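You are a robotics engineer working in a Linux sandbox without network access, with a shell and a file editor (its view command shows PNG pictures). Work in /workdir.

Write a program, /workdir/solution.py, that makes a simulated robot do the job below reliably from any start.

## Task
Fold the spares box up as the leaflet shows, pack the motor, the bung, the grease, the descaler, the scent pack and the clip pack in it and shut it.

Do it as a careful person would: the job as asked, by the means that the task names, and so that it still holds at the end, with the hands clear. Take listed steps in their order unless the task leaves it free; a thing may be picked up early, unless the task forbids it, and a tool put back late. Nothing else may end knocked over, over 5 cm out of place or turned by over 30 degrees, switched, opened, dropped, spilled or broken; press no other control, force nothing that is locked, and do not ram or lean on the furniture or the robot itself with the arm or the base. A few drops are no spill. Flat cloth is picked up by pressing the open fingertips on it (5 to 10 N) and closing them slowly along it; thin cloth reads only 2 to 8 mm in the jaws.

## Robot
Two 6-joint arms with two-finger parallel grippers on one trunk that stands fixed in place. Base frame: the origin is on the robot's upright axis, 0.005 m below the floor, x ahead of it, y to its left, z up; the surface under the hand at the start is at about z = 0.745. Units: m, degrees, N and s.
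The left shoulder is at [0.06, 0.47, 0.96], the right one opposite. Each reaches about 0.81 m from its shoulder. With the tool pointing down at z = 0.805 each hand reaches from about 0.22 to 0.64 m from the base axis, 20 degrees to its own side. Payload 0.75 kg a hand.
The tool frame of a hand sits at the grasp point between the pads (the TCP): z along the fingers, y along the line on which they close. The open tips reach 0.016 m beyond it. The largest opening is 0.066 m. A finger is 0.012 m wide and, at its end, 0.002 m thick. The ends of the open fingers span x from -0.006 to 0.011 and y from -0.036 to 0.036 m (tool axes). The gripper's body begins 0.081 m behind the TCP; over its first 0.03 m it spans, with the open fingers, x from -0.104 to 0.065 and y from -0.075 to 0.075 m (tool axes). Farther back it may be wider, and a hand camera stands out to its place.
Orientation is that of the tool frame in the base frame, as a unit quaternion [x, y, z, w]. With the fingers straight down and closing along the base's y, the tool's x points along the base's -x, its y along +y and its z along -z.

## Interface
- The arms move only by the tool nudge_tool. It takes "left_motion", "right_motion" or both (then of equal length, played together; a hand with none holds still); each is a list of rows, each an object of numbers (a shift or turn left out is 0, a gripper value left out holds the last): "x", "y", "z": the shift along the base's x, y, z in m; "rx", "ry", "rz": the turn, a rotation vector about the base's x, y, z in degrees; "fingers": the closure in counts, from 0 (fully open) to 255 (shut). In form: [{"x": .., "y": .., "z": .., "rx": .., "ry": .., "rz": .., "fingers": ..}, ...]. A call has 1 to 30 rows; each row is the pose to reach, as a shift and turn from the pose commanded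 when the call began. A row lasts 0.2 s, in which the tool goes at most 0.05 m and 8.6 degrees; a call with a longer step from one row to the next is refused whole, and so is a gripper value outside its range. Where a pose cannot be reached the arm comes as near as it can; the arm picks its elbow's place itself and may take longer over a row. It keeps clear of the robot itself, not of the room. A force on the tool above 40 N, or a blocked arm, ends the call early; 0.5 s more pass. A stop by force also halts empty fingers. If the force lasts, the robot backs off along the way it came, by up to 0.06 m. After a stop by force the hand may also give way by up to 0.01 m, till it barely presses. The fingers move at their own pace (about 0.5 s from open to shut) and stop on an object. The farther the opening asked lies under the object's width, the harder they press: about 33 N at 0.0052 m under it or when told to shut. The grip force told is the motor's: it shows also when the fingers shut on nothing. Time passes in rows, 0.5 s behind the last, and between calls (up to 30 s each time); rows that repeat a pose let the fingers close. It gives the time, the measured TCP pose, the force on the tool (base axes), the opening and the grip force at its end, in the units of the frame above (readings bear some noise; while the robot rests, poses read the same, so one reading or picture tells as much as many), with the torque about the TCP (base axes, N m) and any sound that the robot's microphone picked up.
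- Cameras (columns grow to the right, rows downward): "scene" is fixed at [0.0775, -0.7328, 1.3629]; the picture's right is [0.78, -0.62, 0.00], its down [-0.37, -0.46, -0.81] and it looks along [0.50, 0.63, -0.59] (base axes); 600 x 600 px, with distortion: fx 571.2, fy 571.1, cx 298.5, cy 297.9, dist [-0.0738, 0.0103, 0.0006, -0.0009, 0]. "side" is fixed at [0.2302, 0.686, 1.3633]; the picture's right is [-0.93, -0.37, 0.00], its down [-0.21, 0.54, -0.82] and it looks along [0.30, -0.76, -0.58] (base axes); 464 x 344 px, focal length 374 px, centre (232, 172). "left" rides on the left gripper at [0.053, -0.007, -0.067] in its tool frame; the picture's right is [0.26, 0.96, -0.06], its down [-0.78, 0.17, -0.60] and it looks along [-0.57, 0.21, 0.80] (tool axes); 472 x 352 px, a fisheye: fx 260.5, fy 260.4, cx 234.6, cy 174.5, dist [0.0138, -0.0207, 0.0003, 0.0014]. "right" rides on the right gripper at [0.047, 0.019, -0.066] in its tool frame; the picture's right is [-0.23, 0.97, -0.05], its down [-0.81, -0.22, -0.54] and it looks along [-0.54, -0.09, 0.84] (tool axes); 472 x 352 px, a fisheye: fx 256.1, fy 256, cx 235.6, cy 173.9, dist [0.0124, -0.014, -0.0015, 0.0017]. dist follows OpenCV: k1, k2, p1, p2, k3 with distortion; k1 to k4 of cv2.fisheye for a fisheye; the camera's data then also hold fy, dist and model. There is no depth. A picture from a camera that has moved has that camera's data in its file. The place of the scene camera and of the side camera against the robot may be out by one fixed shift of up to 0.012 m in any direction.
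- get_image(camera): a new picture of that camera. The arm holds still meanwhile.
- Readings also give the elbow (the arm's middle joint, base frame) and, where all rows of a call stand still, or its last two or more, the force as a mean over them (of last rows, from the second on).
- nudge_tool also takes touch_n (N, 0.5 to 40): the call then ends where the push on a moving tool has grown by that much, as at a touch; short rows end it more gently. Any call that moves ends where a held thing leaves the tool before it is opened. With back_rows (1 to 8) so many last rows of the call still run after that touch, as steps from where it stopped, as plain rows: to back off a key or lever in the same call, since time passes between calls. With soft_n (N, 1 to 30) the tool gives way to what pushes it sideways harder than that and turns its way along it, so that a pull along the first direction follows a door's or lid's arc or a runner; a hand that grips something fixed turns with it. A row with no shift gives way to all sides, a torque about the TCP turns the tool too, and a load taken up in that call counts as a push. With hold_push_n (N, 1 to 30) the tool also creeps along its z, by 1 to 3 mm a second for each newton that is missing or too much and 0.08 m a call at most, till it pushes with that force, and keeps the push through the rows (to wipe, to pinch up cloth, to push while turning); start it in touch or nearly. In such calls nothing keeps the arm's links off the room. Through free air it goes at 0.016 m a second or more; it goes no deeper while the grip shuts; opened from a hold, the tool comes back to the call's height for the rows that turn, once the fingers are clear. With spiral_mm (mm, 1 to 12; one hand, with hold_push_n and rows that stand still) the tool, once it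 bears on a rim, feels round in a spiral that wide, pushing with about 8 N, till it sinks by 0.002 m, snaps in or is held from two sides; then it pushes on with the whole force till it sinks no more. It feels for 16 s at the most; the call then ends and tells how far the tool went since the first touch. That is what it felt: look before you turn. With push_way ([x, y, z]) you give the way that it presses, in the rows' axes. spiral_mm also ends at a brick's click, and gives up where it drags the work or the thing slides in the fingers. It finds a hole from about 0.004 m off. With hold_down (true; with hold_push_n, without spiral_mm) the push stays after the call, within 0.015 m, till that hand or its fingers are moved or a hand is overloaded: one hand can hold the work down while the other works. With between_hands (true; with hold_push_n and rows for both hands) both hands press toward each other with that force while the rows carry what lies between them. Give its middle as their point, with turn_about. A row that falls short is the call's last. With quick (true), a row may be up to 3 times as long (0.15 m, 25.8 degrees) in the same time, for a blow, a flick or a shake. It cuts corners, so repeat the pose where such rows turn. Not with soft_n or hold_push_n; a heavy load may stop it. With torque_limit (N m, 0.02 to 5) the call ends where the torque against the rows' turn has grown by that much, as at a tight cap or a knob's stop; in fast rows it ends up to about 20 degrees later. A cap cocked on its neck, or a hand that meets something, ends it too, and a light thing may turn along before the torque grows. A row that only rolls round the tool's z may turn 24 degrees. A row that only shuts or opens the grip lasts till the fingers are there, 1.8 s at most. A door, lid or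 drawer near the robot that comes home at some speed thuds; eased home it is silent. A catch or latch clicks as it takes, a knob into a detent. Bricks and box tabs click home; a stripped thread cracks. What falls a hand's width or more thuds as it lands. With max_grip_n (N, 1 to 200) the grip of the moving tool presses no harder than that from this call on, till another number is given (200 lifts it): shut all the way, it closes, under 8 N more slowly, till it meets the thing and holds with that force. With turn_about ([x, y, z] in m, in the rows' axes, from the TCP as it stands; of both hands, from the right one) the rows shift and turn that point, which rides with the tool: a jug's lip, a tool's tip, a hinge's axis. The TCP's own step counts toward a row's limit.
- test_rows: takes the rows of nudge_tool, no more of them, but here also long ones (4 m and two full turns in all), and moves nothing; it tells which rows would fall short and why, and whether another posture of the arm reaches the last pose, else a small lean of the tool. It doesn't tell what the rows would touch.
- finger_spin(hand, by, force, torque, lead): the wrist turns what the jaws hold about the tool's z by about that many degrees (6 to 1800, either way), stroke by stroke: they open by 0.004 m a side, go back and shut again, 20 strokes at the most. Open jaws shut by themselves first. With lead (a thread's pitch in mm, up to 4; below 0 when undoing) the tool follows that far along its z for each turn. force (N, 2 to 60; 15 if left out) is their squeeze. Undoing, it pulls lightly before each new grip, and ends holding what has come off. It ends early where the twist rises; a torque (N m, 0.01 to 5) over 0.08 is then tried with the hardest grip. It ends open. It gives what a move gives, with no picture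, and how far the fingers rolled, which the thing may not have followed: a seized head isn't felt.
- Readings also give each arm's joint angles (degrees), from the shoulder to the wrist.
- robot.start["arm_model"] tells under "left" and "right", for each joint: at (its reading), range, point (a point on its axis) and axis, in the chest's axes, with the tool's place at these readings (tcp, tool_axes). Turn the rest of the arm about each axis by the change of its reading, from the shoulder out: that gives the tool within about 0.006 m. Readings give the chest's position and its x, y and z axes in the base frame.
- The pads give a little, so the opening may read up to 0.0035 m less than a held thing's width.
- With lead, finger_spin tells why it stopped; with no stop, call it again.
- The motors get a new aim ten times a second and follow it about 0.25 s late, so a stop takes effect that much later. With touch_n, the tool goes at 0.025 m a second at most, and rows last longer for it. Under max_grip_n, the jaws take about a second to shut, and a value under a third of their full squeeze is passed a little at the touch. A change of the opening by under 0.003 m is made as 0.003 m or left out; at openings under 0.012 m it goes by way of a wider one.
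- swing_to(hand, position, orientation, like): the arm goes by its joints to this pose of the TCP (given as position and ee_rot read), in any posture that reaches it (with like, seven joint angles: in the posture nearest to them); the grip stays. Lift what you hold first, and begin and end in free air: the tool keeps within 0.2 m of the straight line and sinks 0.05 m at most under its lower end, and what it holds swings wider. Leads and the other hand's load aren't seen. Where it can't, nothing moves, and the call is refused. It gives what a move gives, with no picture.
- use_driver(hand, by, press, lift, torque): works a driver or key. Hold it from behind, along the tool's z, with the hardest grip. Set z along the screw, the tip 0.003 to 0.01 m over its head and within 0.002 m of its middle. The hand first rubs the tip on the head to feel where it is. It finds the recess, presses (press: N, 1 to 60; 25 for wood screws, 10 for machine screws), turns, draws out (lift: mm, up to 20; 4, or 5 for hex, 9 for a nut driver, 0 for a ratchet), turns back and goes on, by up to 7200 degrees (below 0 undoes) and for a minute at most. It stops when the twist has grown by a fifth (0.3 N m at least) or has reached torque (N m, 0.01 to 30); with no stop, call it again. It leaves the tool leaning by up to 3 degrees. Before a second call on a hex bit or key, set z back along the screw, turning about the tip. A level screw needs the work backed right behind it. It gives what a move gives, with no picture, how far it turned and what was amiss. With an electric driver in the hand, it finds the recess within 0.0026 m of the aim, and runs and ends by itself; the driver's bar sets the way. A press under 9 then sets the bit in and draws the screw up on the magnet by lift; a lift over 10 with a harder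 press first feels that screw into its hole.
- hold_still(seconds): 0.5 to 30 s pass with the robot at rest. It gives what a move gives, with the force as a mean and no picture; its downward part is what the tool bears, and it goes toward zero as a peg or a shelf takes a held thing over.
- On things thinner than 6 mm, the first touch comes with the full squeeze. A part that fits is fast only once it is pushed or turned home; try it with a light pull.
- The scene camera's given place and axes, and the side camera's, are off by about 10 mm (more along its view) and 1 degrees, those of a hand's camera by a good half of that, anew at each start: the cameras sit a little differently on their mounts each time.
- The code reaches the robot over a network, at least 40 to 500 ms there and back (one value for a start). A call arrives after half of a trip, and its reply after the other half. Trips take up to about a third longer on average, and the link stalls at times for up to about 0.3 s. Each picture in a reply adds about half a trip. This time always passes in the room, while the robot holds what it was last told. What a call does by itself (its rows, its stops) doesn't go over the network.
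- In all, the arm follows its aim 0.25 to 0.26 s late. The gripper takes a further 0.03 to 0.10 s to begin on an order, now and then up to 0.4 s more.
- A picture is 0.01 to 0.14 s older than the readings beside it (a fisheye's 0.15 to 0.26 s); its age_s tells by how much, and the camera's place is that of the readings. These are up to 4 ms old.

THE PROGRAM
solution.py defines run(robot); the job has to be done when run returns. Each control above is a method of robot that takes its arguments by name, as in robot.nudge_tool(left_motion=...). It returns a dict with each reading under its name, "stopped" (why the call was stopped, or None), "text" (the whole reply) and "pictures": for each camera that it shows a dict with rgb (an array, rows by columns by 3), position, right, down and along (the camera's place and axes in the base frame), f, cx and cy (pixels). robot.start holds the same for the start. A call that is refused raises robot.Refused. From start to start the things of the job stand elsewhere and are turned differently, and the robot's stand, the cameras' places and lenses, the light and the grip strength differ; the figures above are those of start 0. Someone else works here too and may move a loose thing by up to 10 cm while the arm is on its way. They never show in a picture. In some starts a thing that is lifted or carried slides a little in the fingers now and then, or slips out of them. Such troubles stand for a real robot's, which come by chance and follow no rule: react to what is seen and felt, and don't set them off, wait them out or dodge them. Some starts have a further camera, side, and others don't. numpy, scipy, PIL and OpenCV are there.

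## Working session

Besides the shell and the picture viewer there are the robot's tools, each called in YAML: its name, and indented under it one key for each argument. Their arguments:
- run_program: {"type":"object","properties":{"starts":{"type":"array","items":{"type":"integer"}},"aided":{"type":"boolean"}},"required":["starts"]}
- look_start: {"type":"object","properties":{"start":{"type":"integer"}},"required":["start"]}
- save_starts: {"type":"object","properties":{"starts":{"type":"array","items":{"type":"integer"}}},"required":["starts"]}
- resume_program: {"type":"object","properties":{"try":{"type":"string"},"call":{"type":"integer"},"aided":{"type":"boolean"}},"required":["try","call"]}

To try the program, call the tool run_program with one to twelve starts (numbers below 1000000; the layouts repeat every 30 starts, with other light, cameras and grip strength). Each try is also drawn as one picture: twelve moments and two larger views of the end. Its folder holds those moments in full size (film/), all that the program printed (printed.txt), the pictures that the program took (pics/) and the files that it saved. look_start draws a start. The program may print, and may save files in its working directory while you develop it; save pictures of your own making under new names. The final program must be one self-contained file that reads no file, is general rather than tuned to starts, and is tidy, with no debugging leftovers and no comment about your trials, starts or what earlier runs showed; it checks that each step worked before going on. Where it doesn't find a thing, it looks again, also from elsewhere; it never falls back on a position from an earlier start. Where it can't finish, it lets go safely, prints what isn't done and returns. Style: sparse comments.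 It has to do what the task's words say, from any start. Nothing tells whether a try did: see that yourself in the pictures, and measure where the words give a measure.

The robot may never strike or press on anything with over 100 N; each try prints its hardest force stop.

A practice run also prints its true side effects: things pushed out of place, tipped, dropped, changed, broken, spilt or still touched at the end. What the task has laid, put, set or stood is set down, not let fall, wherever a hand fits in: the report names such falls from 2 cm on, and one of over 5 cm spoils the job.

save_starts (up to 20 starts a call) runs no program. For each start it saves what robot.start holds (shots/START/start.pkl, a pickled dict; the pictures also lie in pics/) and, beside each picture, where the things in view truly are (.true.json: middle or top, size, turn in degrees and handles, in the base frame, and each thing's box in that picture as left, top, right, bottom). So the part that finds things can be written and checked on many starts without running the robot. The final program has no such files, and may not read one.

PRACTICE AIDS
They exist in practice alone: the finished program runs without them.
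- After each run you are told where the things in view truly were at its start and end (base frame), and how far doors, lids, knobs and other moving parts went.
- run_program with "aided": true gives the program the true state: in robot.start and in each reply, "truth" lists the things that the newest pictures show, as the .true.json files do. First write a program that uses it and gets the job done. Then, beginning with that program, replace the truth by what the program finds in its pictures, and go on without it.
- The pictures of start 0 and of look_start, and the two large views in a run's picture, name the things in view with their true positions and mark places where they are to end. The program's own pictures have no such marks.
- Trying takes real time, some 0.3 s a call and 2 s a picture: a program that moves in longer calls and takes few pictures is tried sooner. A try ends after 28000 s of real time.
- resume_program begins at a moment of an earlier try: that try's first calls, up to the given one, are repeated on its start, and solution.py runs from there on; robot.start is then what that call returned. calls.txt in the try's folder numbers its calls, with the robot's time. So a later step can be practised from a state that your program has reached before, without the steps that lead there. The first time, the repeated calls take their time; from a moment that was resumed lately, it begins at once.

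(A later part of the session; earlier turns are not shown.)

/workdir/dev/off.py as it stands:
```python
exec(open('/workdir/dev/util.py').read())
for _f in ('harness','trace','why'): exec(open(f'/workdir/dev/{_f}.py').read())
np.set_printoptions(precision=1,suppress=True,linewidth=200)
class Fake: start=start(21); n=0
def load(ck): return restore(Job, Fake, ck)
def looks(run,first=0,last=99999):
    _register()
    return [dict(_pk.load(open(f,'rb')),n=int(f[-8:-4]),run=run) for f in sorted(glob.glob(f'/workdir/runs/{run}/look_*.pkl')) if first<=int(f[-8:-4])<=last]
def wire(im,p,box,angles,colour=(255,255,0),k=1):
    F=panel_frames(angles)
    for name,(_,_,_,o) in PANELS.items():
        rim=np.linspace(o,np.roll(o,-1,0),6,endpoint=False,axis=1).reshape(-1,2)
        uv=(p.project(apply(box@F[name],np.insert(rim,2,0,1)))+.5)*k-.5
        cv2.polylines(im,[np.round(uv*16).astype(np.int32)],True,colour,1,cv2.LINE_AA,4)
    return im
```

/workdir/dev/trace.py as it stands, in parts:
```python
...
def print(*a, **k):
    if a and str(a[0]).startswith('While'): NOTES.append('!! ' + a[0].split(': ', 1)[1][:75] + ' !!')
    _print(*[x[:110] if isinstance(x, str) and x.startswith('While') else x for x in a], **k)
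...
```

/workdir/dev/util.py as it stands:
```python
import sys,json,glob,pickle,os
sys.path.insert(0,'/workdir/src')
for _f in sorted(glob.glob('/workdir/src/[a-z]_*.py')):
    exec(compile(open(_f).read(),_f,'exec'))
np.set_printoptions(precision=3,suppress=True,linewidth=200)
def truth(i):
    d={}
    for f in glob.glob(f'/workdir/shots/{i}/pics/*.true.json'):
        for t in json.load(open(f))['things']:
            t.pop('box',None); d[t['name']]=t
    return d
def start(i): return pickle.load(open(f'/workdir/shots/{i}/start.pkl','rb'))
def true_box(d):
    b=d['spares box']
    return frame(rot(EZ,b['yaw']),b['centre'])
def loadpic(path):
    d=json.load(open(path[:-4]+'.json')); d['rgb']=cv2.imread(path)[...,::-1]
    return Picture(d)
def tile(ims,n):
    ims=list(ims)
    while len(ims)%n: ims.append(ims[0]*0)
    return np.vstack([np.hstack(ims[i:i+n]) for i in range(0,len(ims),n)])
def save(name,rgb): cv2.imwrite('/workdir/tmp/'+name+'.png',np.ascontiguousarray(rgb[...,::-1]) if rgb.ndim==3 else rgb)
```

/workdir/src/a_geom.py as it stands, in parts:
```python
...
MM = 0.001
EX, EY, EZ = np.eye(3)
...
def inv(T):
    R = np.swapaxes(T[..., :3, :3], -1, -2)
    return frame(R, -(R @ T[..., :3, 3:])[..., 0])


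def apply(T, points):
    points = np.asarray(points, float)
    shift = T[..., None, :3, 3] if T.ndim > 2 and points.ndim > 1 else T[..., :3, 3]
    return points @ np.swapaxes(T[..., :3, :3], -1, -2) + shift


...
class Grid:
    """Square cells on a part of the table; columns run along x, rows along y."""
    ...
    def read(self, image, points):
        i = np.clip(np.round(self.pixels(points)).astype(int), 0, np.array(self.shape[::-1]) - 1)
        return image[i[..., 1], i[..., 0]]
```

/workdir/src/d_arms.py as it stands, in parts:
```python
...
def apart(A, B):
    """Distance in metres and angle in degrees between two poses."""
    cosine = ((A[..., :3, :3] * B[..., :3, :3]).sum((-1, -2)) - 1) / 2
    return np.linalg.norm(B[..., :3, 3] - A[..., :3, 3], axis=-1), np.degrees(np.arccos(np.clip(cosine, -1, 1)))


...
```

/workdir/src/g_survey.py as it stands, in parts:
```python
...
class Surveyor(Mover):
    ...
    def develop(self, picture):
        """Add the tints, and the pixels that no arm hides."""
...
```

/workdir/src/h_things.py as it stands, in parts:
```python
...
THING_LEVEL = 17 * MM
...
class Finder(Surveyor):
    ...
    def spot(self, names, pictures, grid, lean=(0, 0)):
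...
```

```bash
cd /workdir && ls runs/073_start89 | tr '\n' ' ' | cut -c1-3000; cat dev/vw.py; cat dev/harness.py; cat dev/trace.py
```

```text
calls.txt ck_0.pkl ck_100.pkl ck_120.pkl ck_132.pkl ck_143.pkl ck_160.pkl ck_177.pkl ck_189.pkl ck_201.pkl ck_209.pkl ck_223.pkl ck_233.pkl ck_243.pkl ck_259.pkl ck_266.pkl ck_273.pkl ck_283.pkl ck_294.pkl ck_304.pkl ck_310.pkl ck_318.pkl ck_332.pkl ck_342.pkl ck_348.pkl ck_357.pkl ck_377.pkl ck_409.pkl ck_435.pkl ck_446.pkl ck_468.pkl ck_476.pkl ck_482.pkl ck_501.pkl ck_521.pkl ck_537.pkl ck_553.pkl ck_573.pkl ck_588.pkl ck_604.pkl ck_622.pkl ck_633.pkl ck_64.pkl ck_644.pkl ck_655.pkl ck_665.pkl ck_675.pkl ck_687.pkl ck_721.pkl ck_727.pkl ck_734.pkl ck_738.pkl ck_745.pkl ck_779.pkl ck_781.pkl ck_785.pkl ck_786.pkl ck_790.pkl ck_791.pkl ck_795.pkl ck_796.pkl ck_800.pkl ck_801.pkl ck_805.pkl ck_806.pkl ck_810.pkl ck_811.pkl ck_815.pkl ck_816.pkl ck_82.pkl ck_820.pkl film film.png log.pkl look_0003.pkl look_0005.pkl look_0007.pkl look_0009.pkl look_0012.pkl look_0014.pkl look_0016.pkl look_0019.pkl look_0021.pkl look_0023.pkl look_0025.pkl look_0029.pkl look_0031.pkl look_0033.pkl look_0035.pkl look_0037.pkl look_0039.pkl look_0041.pkl look_0044.pkl look_0046.pkl look_0048.pkl look_0050.pkl look_0052.pkl look_0054.pkl look_0056.pkl look_0060.pkl look_0062.pkl look_0064.pkl look_0066.pkl look_0071.pkl look_0084.pkl look_0089.pkl look_0103.pkl look_0109.pkl look_0123.pkl look_0132.pkl look_0135.pkl look_0143.pkl look_0146.pkl look_0150.pkl look_0160.pkl look_0177.pkl look_0189.pkl look_0201.pkl look_0209.pkl look_0216.pkl look_0223.pkl look_0226.pkl look_0233.pkl look_0235.pkl look_0243.pkl look_0245.pkl look_0249.pkl look_0259.pkl look_0271.pkl look_0273.pkl look_0276.pkl look_0283.pkl look_0285.pkl look_0289.pkl look_0294.pkl look_0304.pkl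 look_0310.pkl look_0318.pkl look_0323.pkl look_0327.pkl look_0332.pkl look_0342.pkl look_0348.pkl look_0357.pkl look_0363.pkl look_0377.pkl look_0384.pkl look_0388.pkl look_0407.pkl look_0409.pkl look_0414.pkl look_0417.pkl look_0435.pkl look_0446.pkl look_0453.pkl look_0466.pkl look_0468.pkl look_0474.pkl look_0476.pkl look_0480.pkl look_0482.pkl look_0484.pkl look_0489.pkl look_0504.pkl look_0509.pkl look_0524.pkl look_0526.pkl look_0539.pkl look_0541.pkl look_0557.pkl look_0562.pkl look_0577.pkl look_0579.pkl look_0581.pkl look_0584.pkl look_0586.pkl look_0588.pkl look_0590.pkl look_0593.pkl look_0606.pkl look_0611.pkl look_0625.pkl look_0633.pkl look_0636.pkl look_0644.pkl look_0646.pkl look_0655.pkl look_0657.pkl look_0665.pkl look_0668.pkl look_0675.pkl look_0677.pkl look_0687.pkl look_0690.pkl look_0716.pkl look_0719.pkl look_0721.pkl look_0723.pkl look_0725.pkl look_0727.pkl look_0729.pkl look_0731.pkl look_0734.pkl look_0738.pkl look_0741.pkl look_0743.pkl look_0745.pkl look_0748.pkl look_0775.pkl look_0777.pkl look_0779.pkl look_0783.pkl look_0785.pkl look_0788.pkl look_0790.pkl look_0793.pkl look_0795.pkl look_0798.pkl look_0800.pkl look_0803.pkl look_0805.pkl look_0808.pkl look_0810.pkl look_0813.pkl look_0815.pkl look_0818.pkl look_0820.pkl pics printed.txt solution.py trace.txt 
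exec(open('/workdir/dev/off.py').read())
ims=[]
for a in sys.argv[1:]:
    run,ns=a.split(':')
    for n in ns.split(','):
      for l in looks(run,int(n.split('-')[0]),int(n.split('-')[-1])):
        im=l['picture'].rgb.copy(); cv2.putText(im,'%d %s %s'%(l['n'],l['stack'][-1],l['stack'][-1]=='view' and [brief(x) for x in l['names'] or []]),(4,14),0,.5,(255,255,0),1); ims.append(cv2.resize(im,(400,300),interpolation=cv2.INTER_AREA))
save('a',tile(ims,4))
import pickle as _pk, time as _time, traceback as _tb


class Logged:
    def __init__(self, robot):
        self._r = robot; self.start = robot.start; self.Refused = robot.Refused
        self.log = [('start', {}, self._strip(robot.start))]; self.truth = {}; self.n = 0
        self._note(robot.start)

    def _strip(self, r):
        r = dict(r); r['pictures'] = {c: {k: v for k, v in p.items() if k != 'rgb'} for c, p in r.get('pictures', {}).items()}
        return r

    def _note(self, r):
        if r.get('pictures'):
            self.fresh = {t['name'].replace('spares box ', ''): t for t in r.get('truth') or []}
            self.truth.update(self.fresh)

    def __getattr__(self, name):
        f = getattr(self._r, name)
        def g(**kw):
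            self.n += 1
            try:
                r = f(**kw)
            except self.Refused as e:
                self.log.append((name, kw, {'refused': str(e)})); print('REFUSED', self.n, name, e); raise
            self.log.append((name, kw, self._strip(r))); self._note(r)
            return r
        return g


def run(robot):
    r = Logged(robot); t = _time.time()
    np.set_printoptions(precision=1, suppress=True, linewidth=200)
    try:
        experiment(r)
    except Exception:
        print(''.join(l for l in _tb.format_exc().splitlines(True)[7:] if '^^' not in l and '~~' not in l))
    finally:
        _pk.dump(r.log, open('log.pkl', 'wb'))
        print('real time', round(_time.time() - t))


import sys as _sys, types as _types


def _register():
    m = _sys.modules.setdefault('devstate', _types.ModuleType('devstate'))
    for k, v in list(globals().items()):
        if isinstance(v, type) and v.__module__ in (__name__, 'devstate'):
            v.__module__ = 'devstate'; setattr(m, k, v)


def checkpoint(job, name, quiet=False):
    _register()
    robot = job.robot
    _pk.dump(({k: v for k, v in job.__dict__.items() if k not in ('robot', 'reply')}, robot.base + robot.n), open(f'ck_{name}.pkl', 'wb'))
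    if not quiet: print('CHECKPOINT', name, 'call', robot.base + robot.n)


def restore(cls, robot, path):
    _register()
    job = cls.__new__(cls)
    state, robot.base = _pk.load(open('/workdir/runs/' + path, 'rb'))
    job.__dict__.update(state); job.robot = robot; job.reply = robot.start
    return job


Logged.base = 0


def truth_line(job, cams=('scene',), tag=''):
    seen = {}
    for c in cams:
        job.robot.get_image(camera=c); seen.update(job.robot.fresh)
    b = seen.get('spares box')
    B = job.scene.box
    short = lambda k: ''.join(w[0].upper() if i < len(k.split()) - 1 else w for i, w in enumerate(k.split()))
    print(tag, '#%d' % (job.robot.base + job.robot.n), 'box', b and ((np.array(b['centre']) - B[:3, 3]) * 1000, round(b['yaw'] - np.degrees(np.arctan2(B[1, 0], B[0, 0]))), b['tilt']).__repr__().replace('array', '').replace(' ', ''),
          ' '.join('%s=%.0f' % (short(k), t['now']) for k, t in sorted(seen.items()) if 'now' in t and abs(t['now']) > 0.5 and not (abs(t['now'] - 90) < 2.1 and 'lid' not in k and 'back wall' not in k and getattr(job, 'terse', 0))))
    return seen


def sync_truth(job, seen, offset=(-0.4, 5.6, 1.4)):
    """Aided only: set the scene from the truth."""
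    b = seen.get('spares box')
    if b:
        job.scene.box = frame(rot(EZ, b['yaw'] - 0.7), np.array(b['centre']) - np.array(offset) * MM)
    names = {'front wall': 'front', 'wall top': 'rim', 'inner wall': 'inner', 'back wall': 'back', 'lid': 'lid', 'lid flap': 'flap'}
    for w, s in (('left', -1), ('right', 1)):
        names.update({w + ' side': ('side', s), w + ' front ear': ('front ear', s), w + ' back ear': ('back ear', s), w + ' lid wing': ('wing', s)})
    for k, t in seen.items():
        if k in names: job.scene.angles[names[k]] = t['now']
NAMES = {'front wall': 'front', 'wall top': 'rim', 'inner wall': 'inner', 'back wall': 'back', 'lid': 'lid', 'lid flap': 'flap'}
for _w, _s in (('left', -1), ('right', 1)):
    NAMES.update({_w + ' side': ('side', _s), _w + ' front ear': ('front ear', _s), _w + ' back ear': ('back ear', _s), _w + ' lid wing': ('wing', _s)})
def brief(n): return n if isinstance(n, str) else {'side': 'S', 'front ear': 'FE', 'back ear': 'BE', 'wing': 'W'}[n[0]] + '+-'[n[1] < 0]
LOUD = []; NOTES = []; SHOWN = {}; STOP = []
_look = Rig.look
def _recorded_look(job, arm):
    seen = {}
    if job.robot.truth and {'inspect'} & {f.name for f in _tb.extract_stack()}:
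        for c in {'scene', 'side'} & set(job.cameras):
            job.robot.get_image(camera=c); seen.update(job.robot.fresh)
    p = _look(job, arm)
    job.robot.fresh = {**seen, **job.robot.fresh}
    n = job.robot.base + job.robot.n
    _register()
    _pk.dump(dict(picture=p, truth=job.robot.fresh, all=dict(job.robot.truth), scene=job.scene, arms=job.arms, G=getattr(job, 'G', None),
                  stack=[f.name for f in _tb.extract_stack()][-7:-1], names=getattr(job, 'inspecting', None)), open('look_%04d.pkl' % n, 'wb'))
    return p
Rig.look = _recorded_look
_inspect = Tracker.inspect
def _traced_inspect(job, arm, *names, **k):
    job.inspecting = names; return _inspect(job, arm, *names, **k)
Tracker.inspect = _traced_inspect
_begin = Folder.begin
def _traced_begin(job, s, exact=False):
    NOTES.append('%s%.1f' % (s.arm.hand[0].upper(), s.score)); _begin(job, s, exact)
Folder.begin = _traced_begin
def true_pose(job):
    b = job.robot.truth['spares box']; return flat(*b['centre'], b['yaw'])
class Halt(Exception): pass
_attempt = Job.attempt
def _traced_act(job, action, *args):
    n = job.robot.base + job.robot.n
    checkpoint(job, n, True)
    if action.__name__ in STOP or _time.time() > DEADLINE[0]: print('halt at', n); raise Halt
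    NOTES.clear()
    tag = '#%d %s %s' % (n, action.__name__, ' '.join('%.0f' % a if isinstance(a, (int, float)) else brief(getattr(a, 'name', getattr(a, 'hand', a))) for a in args))
    try:
        return _attempt(job, action, *args)
    finally:
        tr = job.robot.truth; out = []
        if tr and not hasattr(job, 'G') and job.place is not None: job.G = job.scene.box @ inv(true_pose(job))
        for k, name in NAMES.items():
            a, t = job.scene.angles[name], tr[k]['now'] if k in tr else job.scene.angles[name]
            if max(abs(a - SHOWN.get(name, (0, 0))[0]), abs(t - SHOWN.get(name, (0, 0))[1])) > 2.5:
                SHOWN[name] = a, t; out.append('%s=%.0f' % (brief(name), a) + ('(%.0f)' % t if abs(a - t) > 1.5 else ''))
        if job.scene.box is not None:
            B = job.scene.box; out.insert(0, '[%.0f %.0f %.0f]' % (*B[:2, 3] / MM, heading(B)))
            if hasattr(job, 'G') and 'spares box' in tr:
                D = inv(job.G @ true_pose(job)) @ B
                if np.linalg.norm(D[:2, 3]) > 2 * MM or abs(heading(D)) > 1.3: out.insert(1, 'ERR[%.0f %.0f %.0f]' % (*D[:2, 3] / MM, heading(D)))
        _print(tag, *NOTES, *out, file=open('trace.txt', 'a'))
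        if LOUD: print(tag, *NOTES, *out)
Job.attempt = _traced_act
_print = print
def print(*a, **k):
    if a and str(a[0]).startswith('While'): NOTES.append('!! ' + a[0].split(': ', 1)[1][:75] + ' !!')
    _print(*[x[:110] if isinstance(x, str) and x.startswith('While') else x for x in a], **k)
_read_box = read_box
def read_box(sights, *a):
    r = _read_box(sights, *a)
    if r[2] < 0.88: NOTES.append('f%.2f' % r[2])
    return r
DEADLINE = [1e18]
def go(robot, ck=None, stop=(), minutes=45, prepare=lambda job: None):
    LOUD[:] = [1] * bool(ck); STOP[:] = stop; DEADLINE[0] = _time.time() + minutes * 60
    if isinstance(ck, list):
        ck = min(ck, key=lambda c: sum(abs(a.q - joints_of(robot.start, h)).sum() for h, a in restore(Job, robot, c).arms.items()))
    job = restore(Job, robot, ck) if ck else Job(robot)
    job.cameras = getattr(job, 'cameras', list(robot.start['pictures']) if not ck else ['scene'])
    prepare(job)
    try:
        print('DONE' if job.work() else 'NOT DONE'); Job.attempt = _attempt; job.stand_back()
    except Halt: pass
    finally: print('end call', robot.base + robot.n, 'sim', job.reply['time_s'])
    return job
WATCH = []
_send = Rig.send
def _watched_send(job, aims, openings=None, **o):
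    _send(job, aims, openings, **o)
    st = [f.name for f in _tb.extract_stack()]
    if WATCH and any(w in st for w in WATCH) and 'travel' not in st and 'settle' not in st:
        job.robot.get_image(camera='scene'); out = []
        for k, name in NAMES.items():
            if k in job.robot.fresh and abs(job.robot.fresh[k]['now'] - SEEN.get(name, 0)) > 1:
                SEEN[name] = job.robot.fresh[k]['now']; out.append('%s=%.0f' % (brief(name), SEEN[name]))
        arm = next(iter(aims)); D = inv(job.scene.box) @ job.G @ true_pose(job)
        print('   ', job.robot.base + job.robot.n, arm.hand[0], st[-2], 'o%.0f g%.0f' % (arm.opening / MM, job.reply[arm.hand + '_gripper_force']), '[%.0f %.0f %.0f]' % (*D[:2, 3] / MM, heading(D)), *out)
SEEN = {}
Rig.send = _watched_send
```

```bash
cd /workdir && python3 dev/vw.py 073_start89:474,476,577-593,606,611,625,644,690,716-727
```

```text
(no output)
```

View /workdir/tmp/a.png

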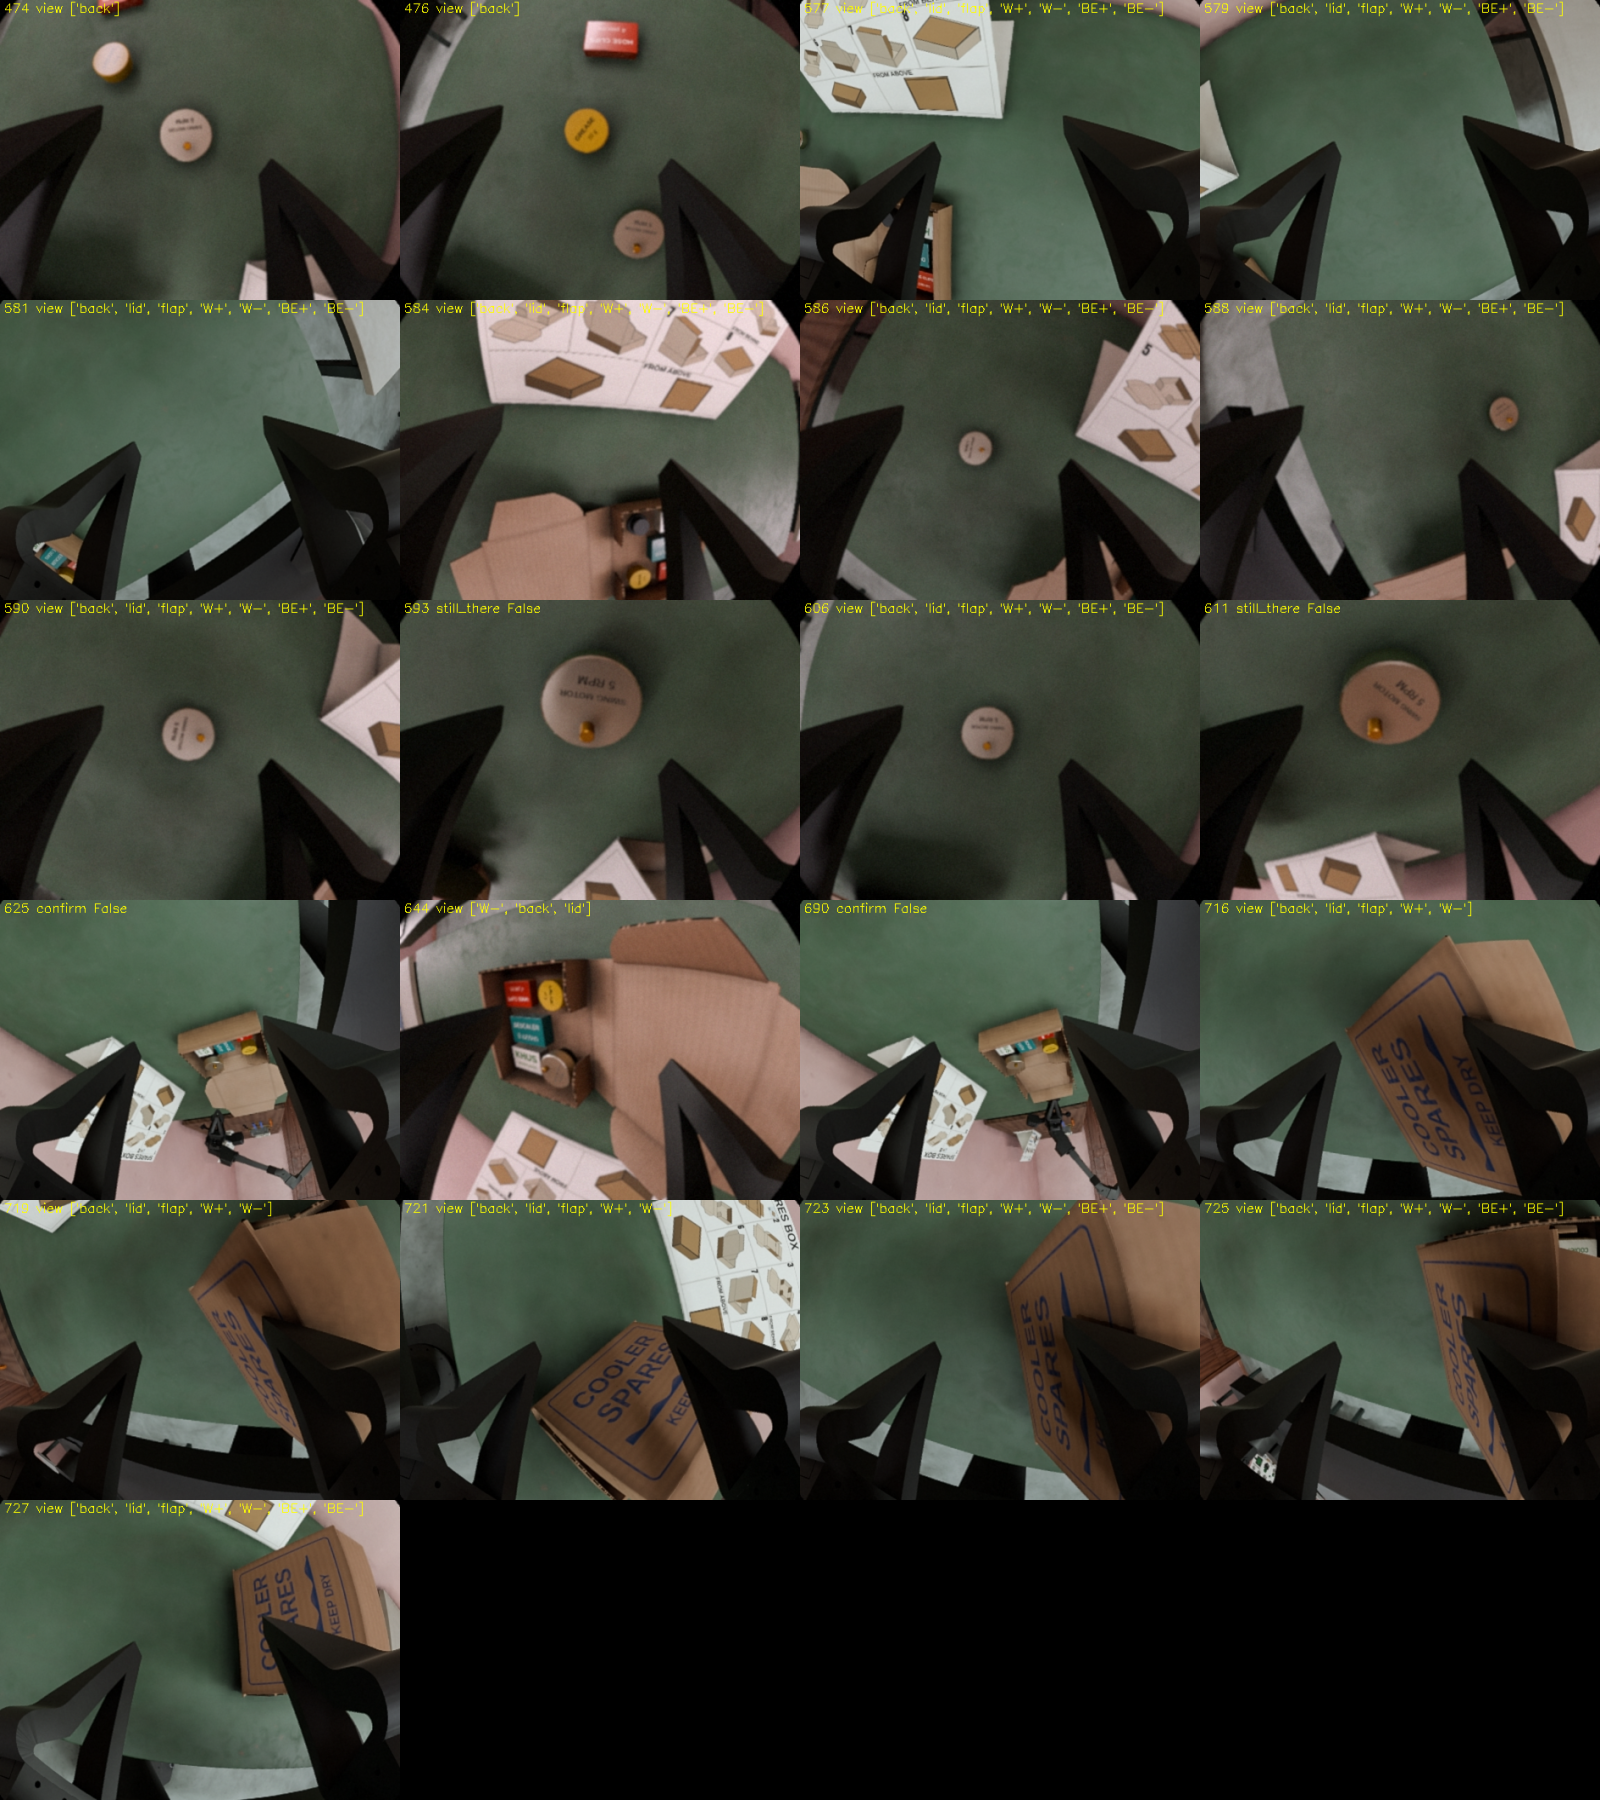

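```bash
cd /workdir && cat src/h_things.py; cat dev/off.py
```

```text
# name: (usual size of the part to grip, round or not, tint against the card's, spread of that tint)
KINDS = {
    "motor": ((48, 48, 21), True, (-0.1, 0.08, 0), (0.12, 0.12, 0.3)),
    "bung": ((36, 36, 22), True, (-0.14, 0.2, -1.1), (0.1, 0.1, 0.3)),
    "grease": ((43, 43, 23), True, (0.02, -0.45, 0), (0.1, 0.22, 0.25)),
    "descaler": ((62, 40, 22), False, (-0.65, 0.28, -0.15), (0.2, 0.1, 0.3)),
    "scent pack": ((59, 36, 26), False, (-0.18, 0.14, 0.3), (0.08, 0.08, 0.17)),
    "clip pack": ((52, 36, 18), False, (0.8, -0.2, -0.5), (0.25, 0.2, 0.3)),
}
STRONGEST_TINTS = (-0.7, -0.5, -1.2), (0.85, 0.33, 0.4)
THING_LEVEL = 17 * MM


def box_mask(picture, frames):
    """The pixels that the panels cover."""
    mask = np.zeros((picture.h, picture.w), np.uint8)
    for T, (_, _, _, outline) in zip(frames, PANELS.values()):
        rim = np.linspace(outline, np.roll(outline, -1, 0), 6, endpoint=False, axis=1).reshape(-1, 2)
        cv2.fillPoly(mask, [np.round(picture.project(rim @ T[:3, :2].T + T[:3, 3])).astype(np.int32)], 1)
    return mask > 0


def footprint(size, rounded):
    corners = turned(2, np.arange(24) * np.pi / 12)[:, :2, 0] if rounded else np.array([(1, 1), (1, -1), (-1, -1), (-1, 1)])
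    return corners * size[:2] / 2


def thing_mask(picture, thing):
    corners = [np.insert(footprint(thing.size, thing.rounded), 2, z, 1) for z in (0.3 * thing.size[2], thing.size[2])]
    return hull_mask((picture.h, picture.w), picture.project(apply(thing.pose, np.vstack(corners))))


def strangeness(picture, scene):
    """Per pixel, how unlike the table and the box it is; then its tint."""
    arm, tint = picture.arm, picture.tint
    local = background(tint[::4, ::4], arm.table, picture.clear[::4, ::4], 7)
    strange = unlike(tint, cv2.resize(local, (picture.w, picture.h)))
    shaded = arm.card + np.clip(tint[..., 2:] - arm.card[2], -0.6, 0.1) * np.float32([-0.3, 0.35, 1])
    strange = np.where(grown(box_mask(picture, posed(scene.box, scene.angles)), 3), np.minimum(strange, unlike(tint, shaded)), strange)
    return np.dstack([np.minimum(strange, 1), tint - arm.card]).astype(np.float32)


def match_shape(name, strange, grid, lean):
    """The best place for a kind of thing on a map that is seen along lean, and the cells that it covers."""
    size, rounded = np.array(KINDS[name][0]) * MM, KINDS[name][1]
    half = int(0.055 / grid.cell)
    levels = np.array([size[2] * 0.7 * (name == "motor"), size[2]]) - THING_LEVEL
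    votes = strange + 0.4 * blur(strange, 0.006 / grid.cell) - 0.68

    def rated(yaw, scale):
        rim = footprint(size * scale, rounded) @ rot(EZ, -yaw)[:2, :2] + np.multiply.outer(levels, lean)[:, None]
        fine = hull_mask((6 * half + 3,) * 2, rim.reshape(-1, 2) * 3 / grid.cell + 3 * half + 1)
        shape = cv2.resize(fine.astype(np.float32), (2 * half + 1,) * 2, interpolation=cv2.INTER_AREA)
        scores = cv2.filter2D(votes, -1, shape)
        return scores.max(), yaw, scale, np.unravel_index(scores.argmax(), scores.shape), rim.reshape(-1, 2)

    yaws = [0] if rounded else max(rated(yaw, 1)[:2] for yaw in range(0, 180, 12))[1] + np.arange(-6, 7, 2)
    _, yaw, scale, at, rim = max((rated(yaw, scale) for yaw in yaws for scale in (0.94, 1, 1.06)), key=lambda r: r[0])
    return Thing(name, flat(*grid.xy[at], 0, yaw), size * [scale, scale, 1], rounded), hull_mask(grid.shape, grid.pixels(grid.xy[at] + rim))


def spot_things(names, top, grid, allowed, lean):
    """Those of the named things that a map of strangeness, tints and what was seen shows."""
    strange, radius = np.clip(top[..., 0] / 0.1 - 1, 0, 1) * top[..., 4], round(0.066 / grid.cell)
    blobs = blur(strange, 0.014 / grid.cell) - 0.8 * blur(strange, 0.035 / grid.cell)
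    crests = np.argwhere((blobs == ndimage.maximum_filter(blobs, 0.04 // grid.cell)) & (blobs > 0.18) & allowed)
    found = []
    for j, i in sorted(crests, key=lambda c: -blobs[tuple(c)])[:20]:
        patch = Grid(grid.xy[j, i] - radius * grid.cell, grid.xy[j, i] + (radius + 0.5) * grid.cell, grid.cell)
        near = np.dstack([sample(layer.copy(), grid.pixels(patch.xy)) for layer in np.moveaxis(top, 2, 0)])
        out, seen = np.linalg.norm(patch.xy - grid.xy[j, i], axis=-1), near[..., 4] > 0.9
        level = np.clip(0.55 * np.median(near[out < 0.014, 0]), 0.13, 0.4)
        own = np.where(seen, np.clip(1.5 * near[..., 0] / level - 1, 0, 1), 0.4) * np.clip(5.5 - out / 0.011, 0, 1)
        found.append([])
        for name in names:
            thing, shape = match_shape(name, own.astype(np.float32), patch, lean)
            core, ring = grown(shape, -round(0.005 / grid.cell)) & seen, grown(shape, round(0.012 / grid.cell)) & ~shape
            tint = np.clip(np.median(near[core, 1:4], 0), *STRONGEST_TINTS) if core.any() else np.full(3, 9)
            off = (tint - KINDS[name][2]) / KINDS[name][3]
            thing.score, thing.shown = own[shape].mean() - own[ring].mean() - 0.03 * off @ off, seen[shape].mean()
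            found[-1].append(thing)
    if not found:
        return []
    rows, columns = linear_sum_assignment([[max(t.score, 0.2) for t in row] for row in found], maximize=True)
    things = [found[r][c] for r, c in zip(rows, columns) if found[r][c].score > 0.2]
    return [t for t in things if not any(apart(t.pose, other.pose)[0] < 0.025 and other.score > t.score for other in things)]


class Finder(Surveyor):
    """Finds the things that are to be packed."""

    def spot(self, names, pictures, grid, lean=(0, 0)):
        scene = self.scene
        points = grid.points(scene.table + THING_LEVEL)
        top, weight = mosaic(pictures, [strangeness(p, scene) for p in pictures], points)
        inland = TABLE_GRID.read(scene.inland, grid.xy + np.multiply(lean, THING_LEVEL))
        seen = (weight > 0.05) & (inland > 5 * MM)
        known = list(scene.blocks) + [thing for thing in scene.things if thing.name not in names]
        allowed = (scene.gaps(points, np.zeros(1), only=known) > 5 * MM) & (inland > 0.025)
        things = spot_things(names, np.dstack([top, seen]), grid, allowed, lean)
        for thing in things:
            on_card = scene.gaps(thing.pose[None, :3, 3] + EZ * scene.box[2, 3], np.zeros(1), only=PANELS)[0] < 0
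            thing.pose[2, 3] = scene.table + 2 * HALF_CARD * MM * on_card
        return things

    def find_things(self, pictures):
        """Find the things that are not yet packed, with more pictures as long as one is missing."""
        packed = [thing for thing in self.scene.things if thing.packed]
        names = [name for name in KINDS if name not in [thing.name for thing in packed]]
        for _ in range(3):
            self.scene.things = packed + self.spot(names, pictures, TABLE_GRID)
            if sum(thing.packed or thing.score > 0.35 for thing in self.scene.things) == len(KINDS):
                return
            pictures = [self.develop(p) for p in self.overview(thorough=True)]

    def check_thing(self, arm, thing):
        """Look closely at a thing and note where it is; false if it is not there or not wholly in view."""
        for _ in range(2):
            centre = thing.pose[:3, 3] + EZ * THING_LEVEL
            picture = self.develop(self.view(arm, centre, 0.2, lambda sights: -8 * sights[:, 2]))
            way = centre - picture.pose[:3, 3]
            names = [t.name for t in self.scene.things if t is thing or not t.packed and apart(t.pose, thing.pose)[0] < 0.16]
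            seen = self.spot(names, [picture], Grid(centre[:2] - 0.15, centre[:2] + 0.15, 1.5 * MM), -way[:2] / way[2])
            seen = [t for t in seen if t.name == thing.name]
            if not seen:
                return False
            moved = apart(seen[0].pose, thing.pose)[0]
            thing.pose, thing.size = seen[0].pose, seen[0].size
            if moved < 0.025 and seen[0].shown > 0.8:
                return True
        return False

    def survey(self, pictures):
        if not self.find_blank(pictures) and not self.find_blank(self.overview(thorough=True)):
            raise Trouble("the flat box was not found")
        pictures = self.calibrate_arms() + self.overview()
        for arm in self.arms.values():
            self.learn_colours(arm, [p for p in pictures if p.arm is arm])
        self.map_table([self.develop(p) for p in pictures])
        self.find_things(pictures)

    def still_there(self, arm, thing):
        """Whether the open hand's camera shows the thing at its place."""
        picture = self.develop(self.look(arm))
        seen = grown(thing_mask(picture, thing), -2) & (picture.clear > 0)
        return seen.sum() < 200 or (strangeness(picture, self.scene)[seen, 0] > 0.12).mean() > 0.5

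    def search(self):
        for arm in self.arms.values():
            self.let_go(arm)
        self.find_things([self.develop(p) for p in self.overview()])
exec(open('/workdir/dev/util.py').read())
for _f in ('harness','trace','why'): exec(open(f'/workdir/dev/{_f}.py').read())
np.set_printoptions(precision=1,suppress=True,linewidth=200)
class Fake: start=start(21); n=0
def load(ck): return restore(Job, Fake, ck)
def looks(run,first=0,last=99999):
    _register()
    return [dict(_pk.load(open(f,'rb')),n=int(f[-8:-4]),run=run) for f in sorted(glob.glob(f'/workdir/runs/{run}/look_*.pkl')) if first<=int(f[-8:-4])<=last]
def wire(im,p,box,angles,colour=(255,255,0),k=1):
    F=panel_frames(angles)
    for name,(_,_,_,o) in PANELS.items():
        rim=np.linspace(o,np.roll(o,-1,0),6,endpoint=False,axis=1).reshape(-1,2)
        uv=(p.project(apply(box@F[name],np.insert(rim,2,0,1)))+.5)*k-.5
        cv2.polylines(im,[np.round(uv*16).astype(np.int32)],True,colour,1,cv2.LINE_AA,4)
    return im
```

```bash
cd /workdir && tail -5 runs/073_start81/trace.txt; tail -8 runs/073_start96/trace.txt; tail -8 runs/073_start69/trace.txt; for s in 64 67 72 87; do tail -2 runs/073_start$s/trace.txt; done
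```

```text
#586 turn_panel flap 135 L-0.2 f0.76 [403 13 3] back=16 flap=67
#597 crimp W+ 165 L-0.2 [402 12 3] back=2 BE-=94 W+=91
#606 crimp W- 165 L-0.0 [404 11 3] lid=-0 W-=94
#617 lift_lid  L-1.3 [404 9 3] back=9 lid=-3
#629 shut_lid  L-0.3 [404 5 2] back=87 lid=92 flap=102 W-=59
#589 turn_panel flap 135 L-0.2 f0.76 [405 15 3] back=17 flap=68
#600 crimp W+ 165 L-0.2 [404 14 3] back=0 W+=92
#610 crimp W- 165 L-0.0 [406 11 3] W-=90
#620 lift_lid  L-1.0 [408 9 3] back=10
#632 shut_lid  L-0.4 !! stopped in row 7 (left hand): the force on the tool passed its limit at 40  !! [408 9 3]
#640 recover  [444 -16 1] back=35 lid=-14
#646 drag_box  L-0.0 [402 -0 0]
#658 shut_lid  L-0.4 [401 -1 1] back=90 lid=89 flap=79 W-=99 W+=86
#657 turn_panel W- 125 L-2.7 f0.87 [403 13 4] W-=49 S+=91
#668 turn_panel flap 135 L-0.3 f0.82 [407 13 4] back=15 flap=69
#679 crimp W+ 165 L-0.1 [407 12 5] back=-0 W+=93
#689 crimp W- 165 L-0.0 !! stopped in row 16 (left hand): the force on the tool passed its limit at 40 !! [407 12 5]
#695 recover  [410 9 3] back=7 W-=59
#703 crimp W- 165 L-0.0 [414 6 2] back=-2 lid=3 W-=90
#715 lift_lid  L-1.3 [416 7 2] back=9
#727 shut_lid  L-0.4 [414 0 2] back=86 lid=93 flap=88 W+=67
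#653 lift_lid  L-1.3 [392 14 1] back=11 lid=-3
#665 shut_lid  L-0.4 [389 10 1] back=88 lid=92 flap=85 W-=65 S+=91 W+=98
#599 lift_lid  R-1.2 [404 -12 177] back=12
#611 shut_lid  R-0.3 f0.82 [403 -10 177] back=90 lid=88 flap=91 W-=99 W+=63
#756 lift_lid  L-1.3 [409 -6 1] back=11
#768 shut_lid  L-0.3 [404 -15 1] back=86 lid=93 flap=88 W-=79 W+=60
#598 lift_lid  L-1.1 [399 7 1] back=10 W-=90
#610 shut_lid  L-0.3 [397 0 1] back=88 lid=92 flap=89 W-=73 W+=91
```

```bash
cd /workdir && cat > tmp/q20.py <<'P'
exec(open('/workdir/dev/off.py').read())
for n in (468,476,573,588,604,622):
    j=load('073_start89/ck_%d.pkl'%n)
    print(n,[(t.name,(apply(inv(j.scene.box),t.pose[:3,3])*1000).round().tolist(),(t.size*1000).round().tolist(),t.packed,round(t.score,2)) for t in j.scene.things])
j=load('073_start89/ck_468.pkl')
for l in looks('073_start89',474,476):
    j.scene=l['scene']; p=l['picture']; j.arms=l['arms']; p=j.develop(p)
    thing=[t for t in j.scene.things if t.name=='motor'][0]
    centre = thing.pose[:3, 3] + EZ * THING_LEVEL
    way = centre - p.pose[:3, 3]
    names = [t.name for t in j.scene.things if t is thing or not t.packed and apart(t.pose, thing.pose)[0] < 0.16]
    _lsa=linear_sum_assignment
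    def linear_sum_assignment(m,**k): print(np.round(m,2).tolist()); return _lsa(m,**k)
    seen = j.spot(names, [p], Grid(centre[:2] - 0.15, centre[:2] + 0.15, 1.5 * MM), -way[:2] / way[2])
    linear_sum_assignment=_lsa
    print(l['n'],names,centre*1000,[(t.name,t.pose[:3,3]*1000,round(t.score,2),round(t.shown,2)) for t in seen])
P
OMP_NUM_THREADS=1 python3 tmp/q20.py
```

```text
468 [('motor', [189.0, 399.0, -2.0], [51.0, 51.0, 21.0], False, np.float64(0.88)), ('scent pack', [-26.0, -301.0, -2.0], [63.0, 38.0, 26.0], False, np.float64(0.75)), ('bung', [-71.0, -394.0, -2.0], [36.0, 36.0, 22.0], False, np.float64(0.8)), ('grease', [109.0, 476.0, -2.0], [43.0, 43.0, 23.0], False, np.float64(0.86)), ('clip pack', [100.0, 581.0, -2.0], [55.0, 38.0, 18.0], False, np.float64(0.77)), ('descaler', [58.0, -383.0, -2.0], [66.0, 42.0, 22.0], False, np.float64(0.65))]
476 [('scent pack', [-26.0, -301.0, -2.0], [63.0, 38.0, 26.0], False, np.float64(0.75)), ('bung', [-71.0, -394.0, -2.0], [36.0, 36.0, 22.0], False, np.float64(0.8)), ('grease', [109.0, 476.0, -2.0], [43.0, 43.0, 23.0], False, np.float64(0.86)), ('clip pack', [100.0, 581.0, -2.0], [55.0, 38.0, 18.0], False, np.float64(0.77)), ('descaler', [58.0, -383.0, -2.0], [66.0, 42.0, 22.0], False, np.float64(0.65))]
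573 [('bung', [54.0, 36.0, 2.0], [34.0, 34.0, 22.0], True, np.float64(0.8)), ('grease', [-51.0, 36.0, 2.0], [43.0, 43.0, 23.0], True, np.float64(0.86)), ('descaler', [3.0, -18.0, 2.0], [66.0, 42.0, 22.0], True, np.float64(0.65)), ('scent pack', [57.0, -27.0, 2.0], [63.0, 38.0, 26.0], True, np.float64(0.75)), ('clip pack', [-51.0, -36.0, 2.0], [55.0, 38.0, 18.0], True, np.float64(0.77))]
588 [('bung', [54.0, 36.0, 2.0], [34.0, 34.0, 22.0], True, np.float64(0.8)), ('grease', [-51.0, 36.0, 2.0], [43.0, 43.0, 23.0], True, np.float64(0.86)), ('descaler', [3.0, -18.0, 2.0], [66.0, 42.0, 22.0], True, np.float64(0.65)), ('scent pack', [57.0, -27.0, 2.0], [63.0, 38.0, 26.0], True, np.float64(0.75)), ('clip pack', [-51.0, -36.0, 2.0], [55.0, 38.0, 18.0], True, np.float64(0.77)), ('motor', [189.0, 399.0, -2.0], [51.0, 51.0, 21.0], False, np.float64(0.89))]
604 [('bung', [54.0, 36.0, 2.0], [34.0, 34.0, 22.0], True, np.float64(0.8)), ('grease', [-51.0, 36.0, 2.0], [43.0, 43.0, 23.0], True, np.float64(0.86)), ('descaler', [3.0, -18.0, 2.0], [66.0, 42.0, 22.0], True, np.float64(0.65)), ('scent pack', [57.0, -27.0, 2.0], [63.0, 38.0, 26.0], True, np.float64(0.75)), ('clip pack', [-51.0, -36.0, 2.0], [55.0, 38.0, 18.0], True, np.float64(0.77)), ('motor', [120.0, 415.0, -2.0], [51.0, 51.0, 21.0], False, np.float64(0.89))]
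622 [('bung', [54.0, 36.0, 2.0], [34.0, 34.0, 22.0], True, np.float64(0.8)), ('grease', [-51.0, 36.0, 2.0], [43.0, 43.0, 23.0], True, np.float64(0.86)), ('descaler', [3.0, -18.0, 2.0], [66.0, 42.0, 22.0], True, np.float64(0.65)), ('scent pack', [57.0, -27.0, 2.0], [63.0, 38.0, 26.0], True, np.float64(0.75)), ('clip pack', [-51.0, -36.0, 2.0], [55.0, 38.0, 18.0], True, np.float64(0.77)), ('motor', [51.0, 36.0, 2.0], [51.0, 51.0, 21.0], True, np.float64(0.89))]
[[0.93, 0.65], [0.75, 0.43], [0.2, 0.2]]
474 ['motor', 'grease'] [565.  418.  759.6] [('grease', array([565. , 416.5, 742.6]), np.float64(0.65), np.float64(1.0)), ('motor', array([479.5, 488.5, 742.6]), np.float64(0.75), np.float64(1.0))]
[[0.45, 0.29, 0.37], [0.75, 0.65, 0.32], [0.2, 0.82, 0.38]]
476 ['motor', 'grease', 'clip pack'] [479.5 488.5 759.6] [('clip pack', array([463. , 592. , 742.6]), np.float64(0.37), np.float64(1.0)), ('motor', array([565. , 416.5, 742.6]), np.float64(0.75), np.float64(0.92)), ('grease', array([478. , 490. , 742.6]), np.float64(0.82), np.float64(1.0))]
```

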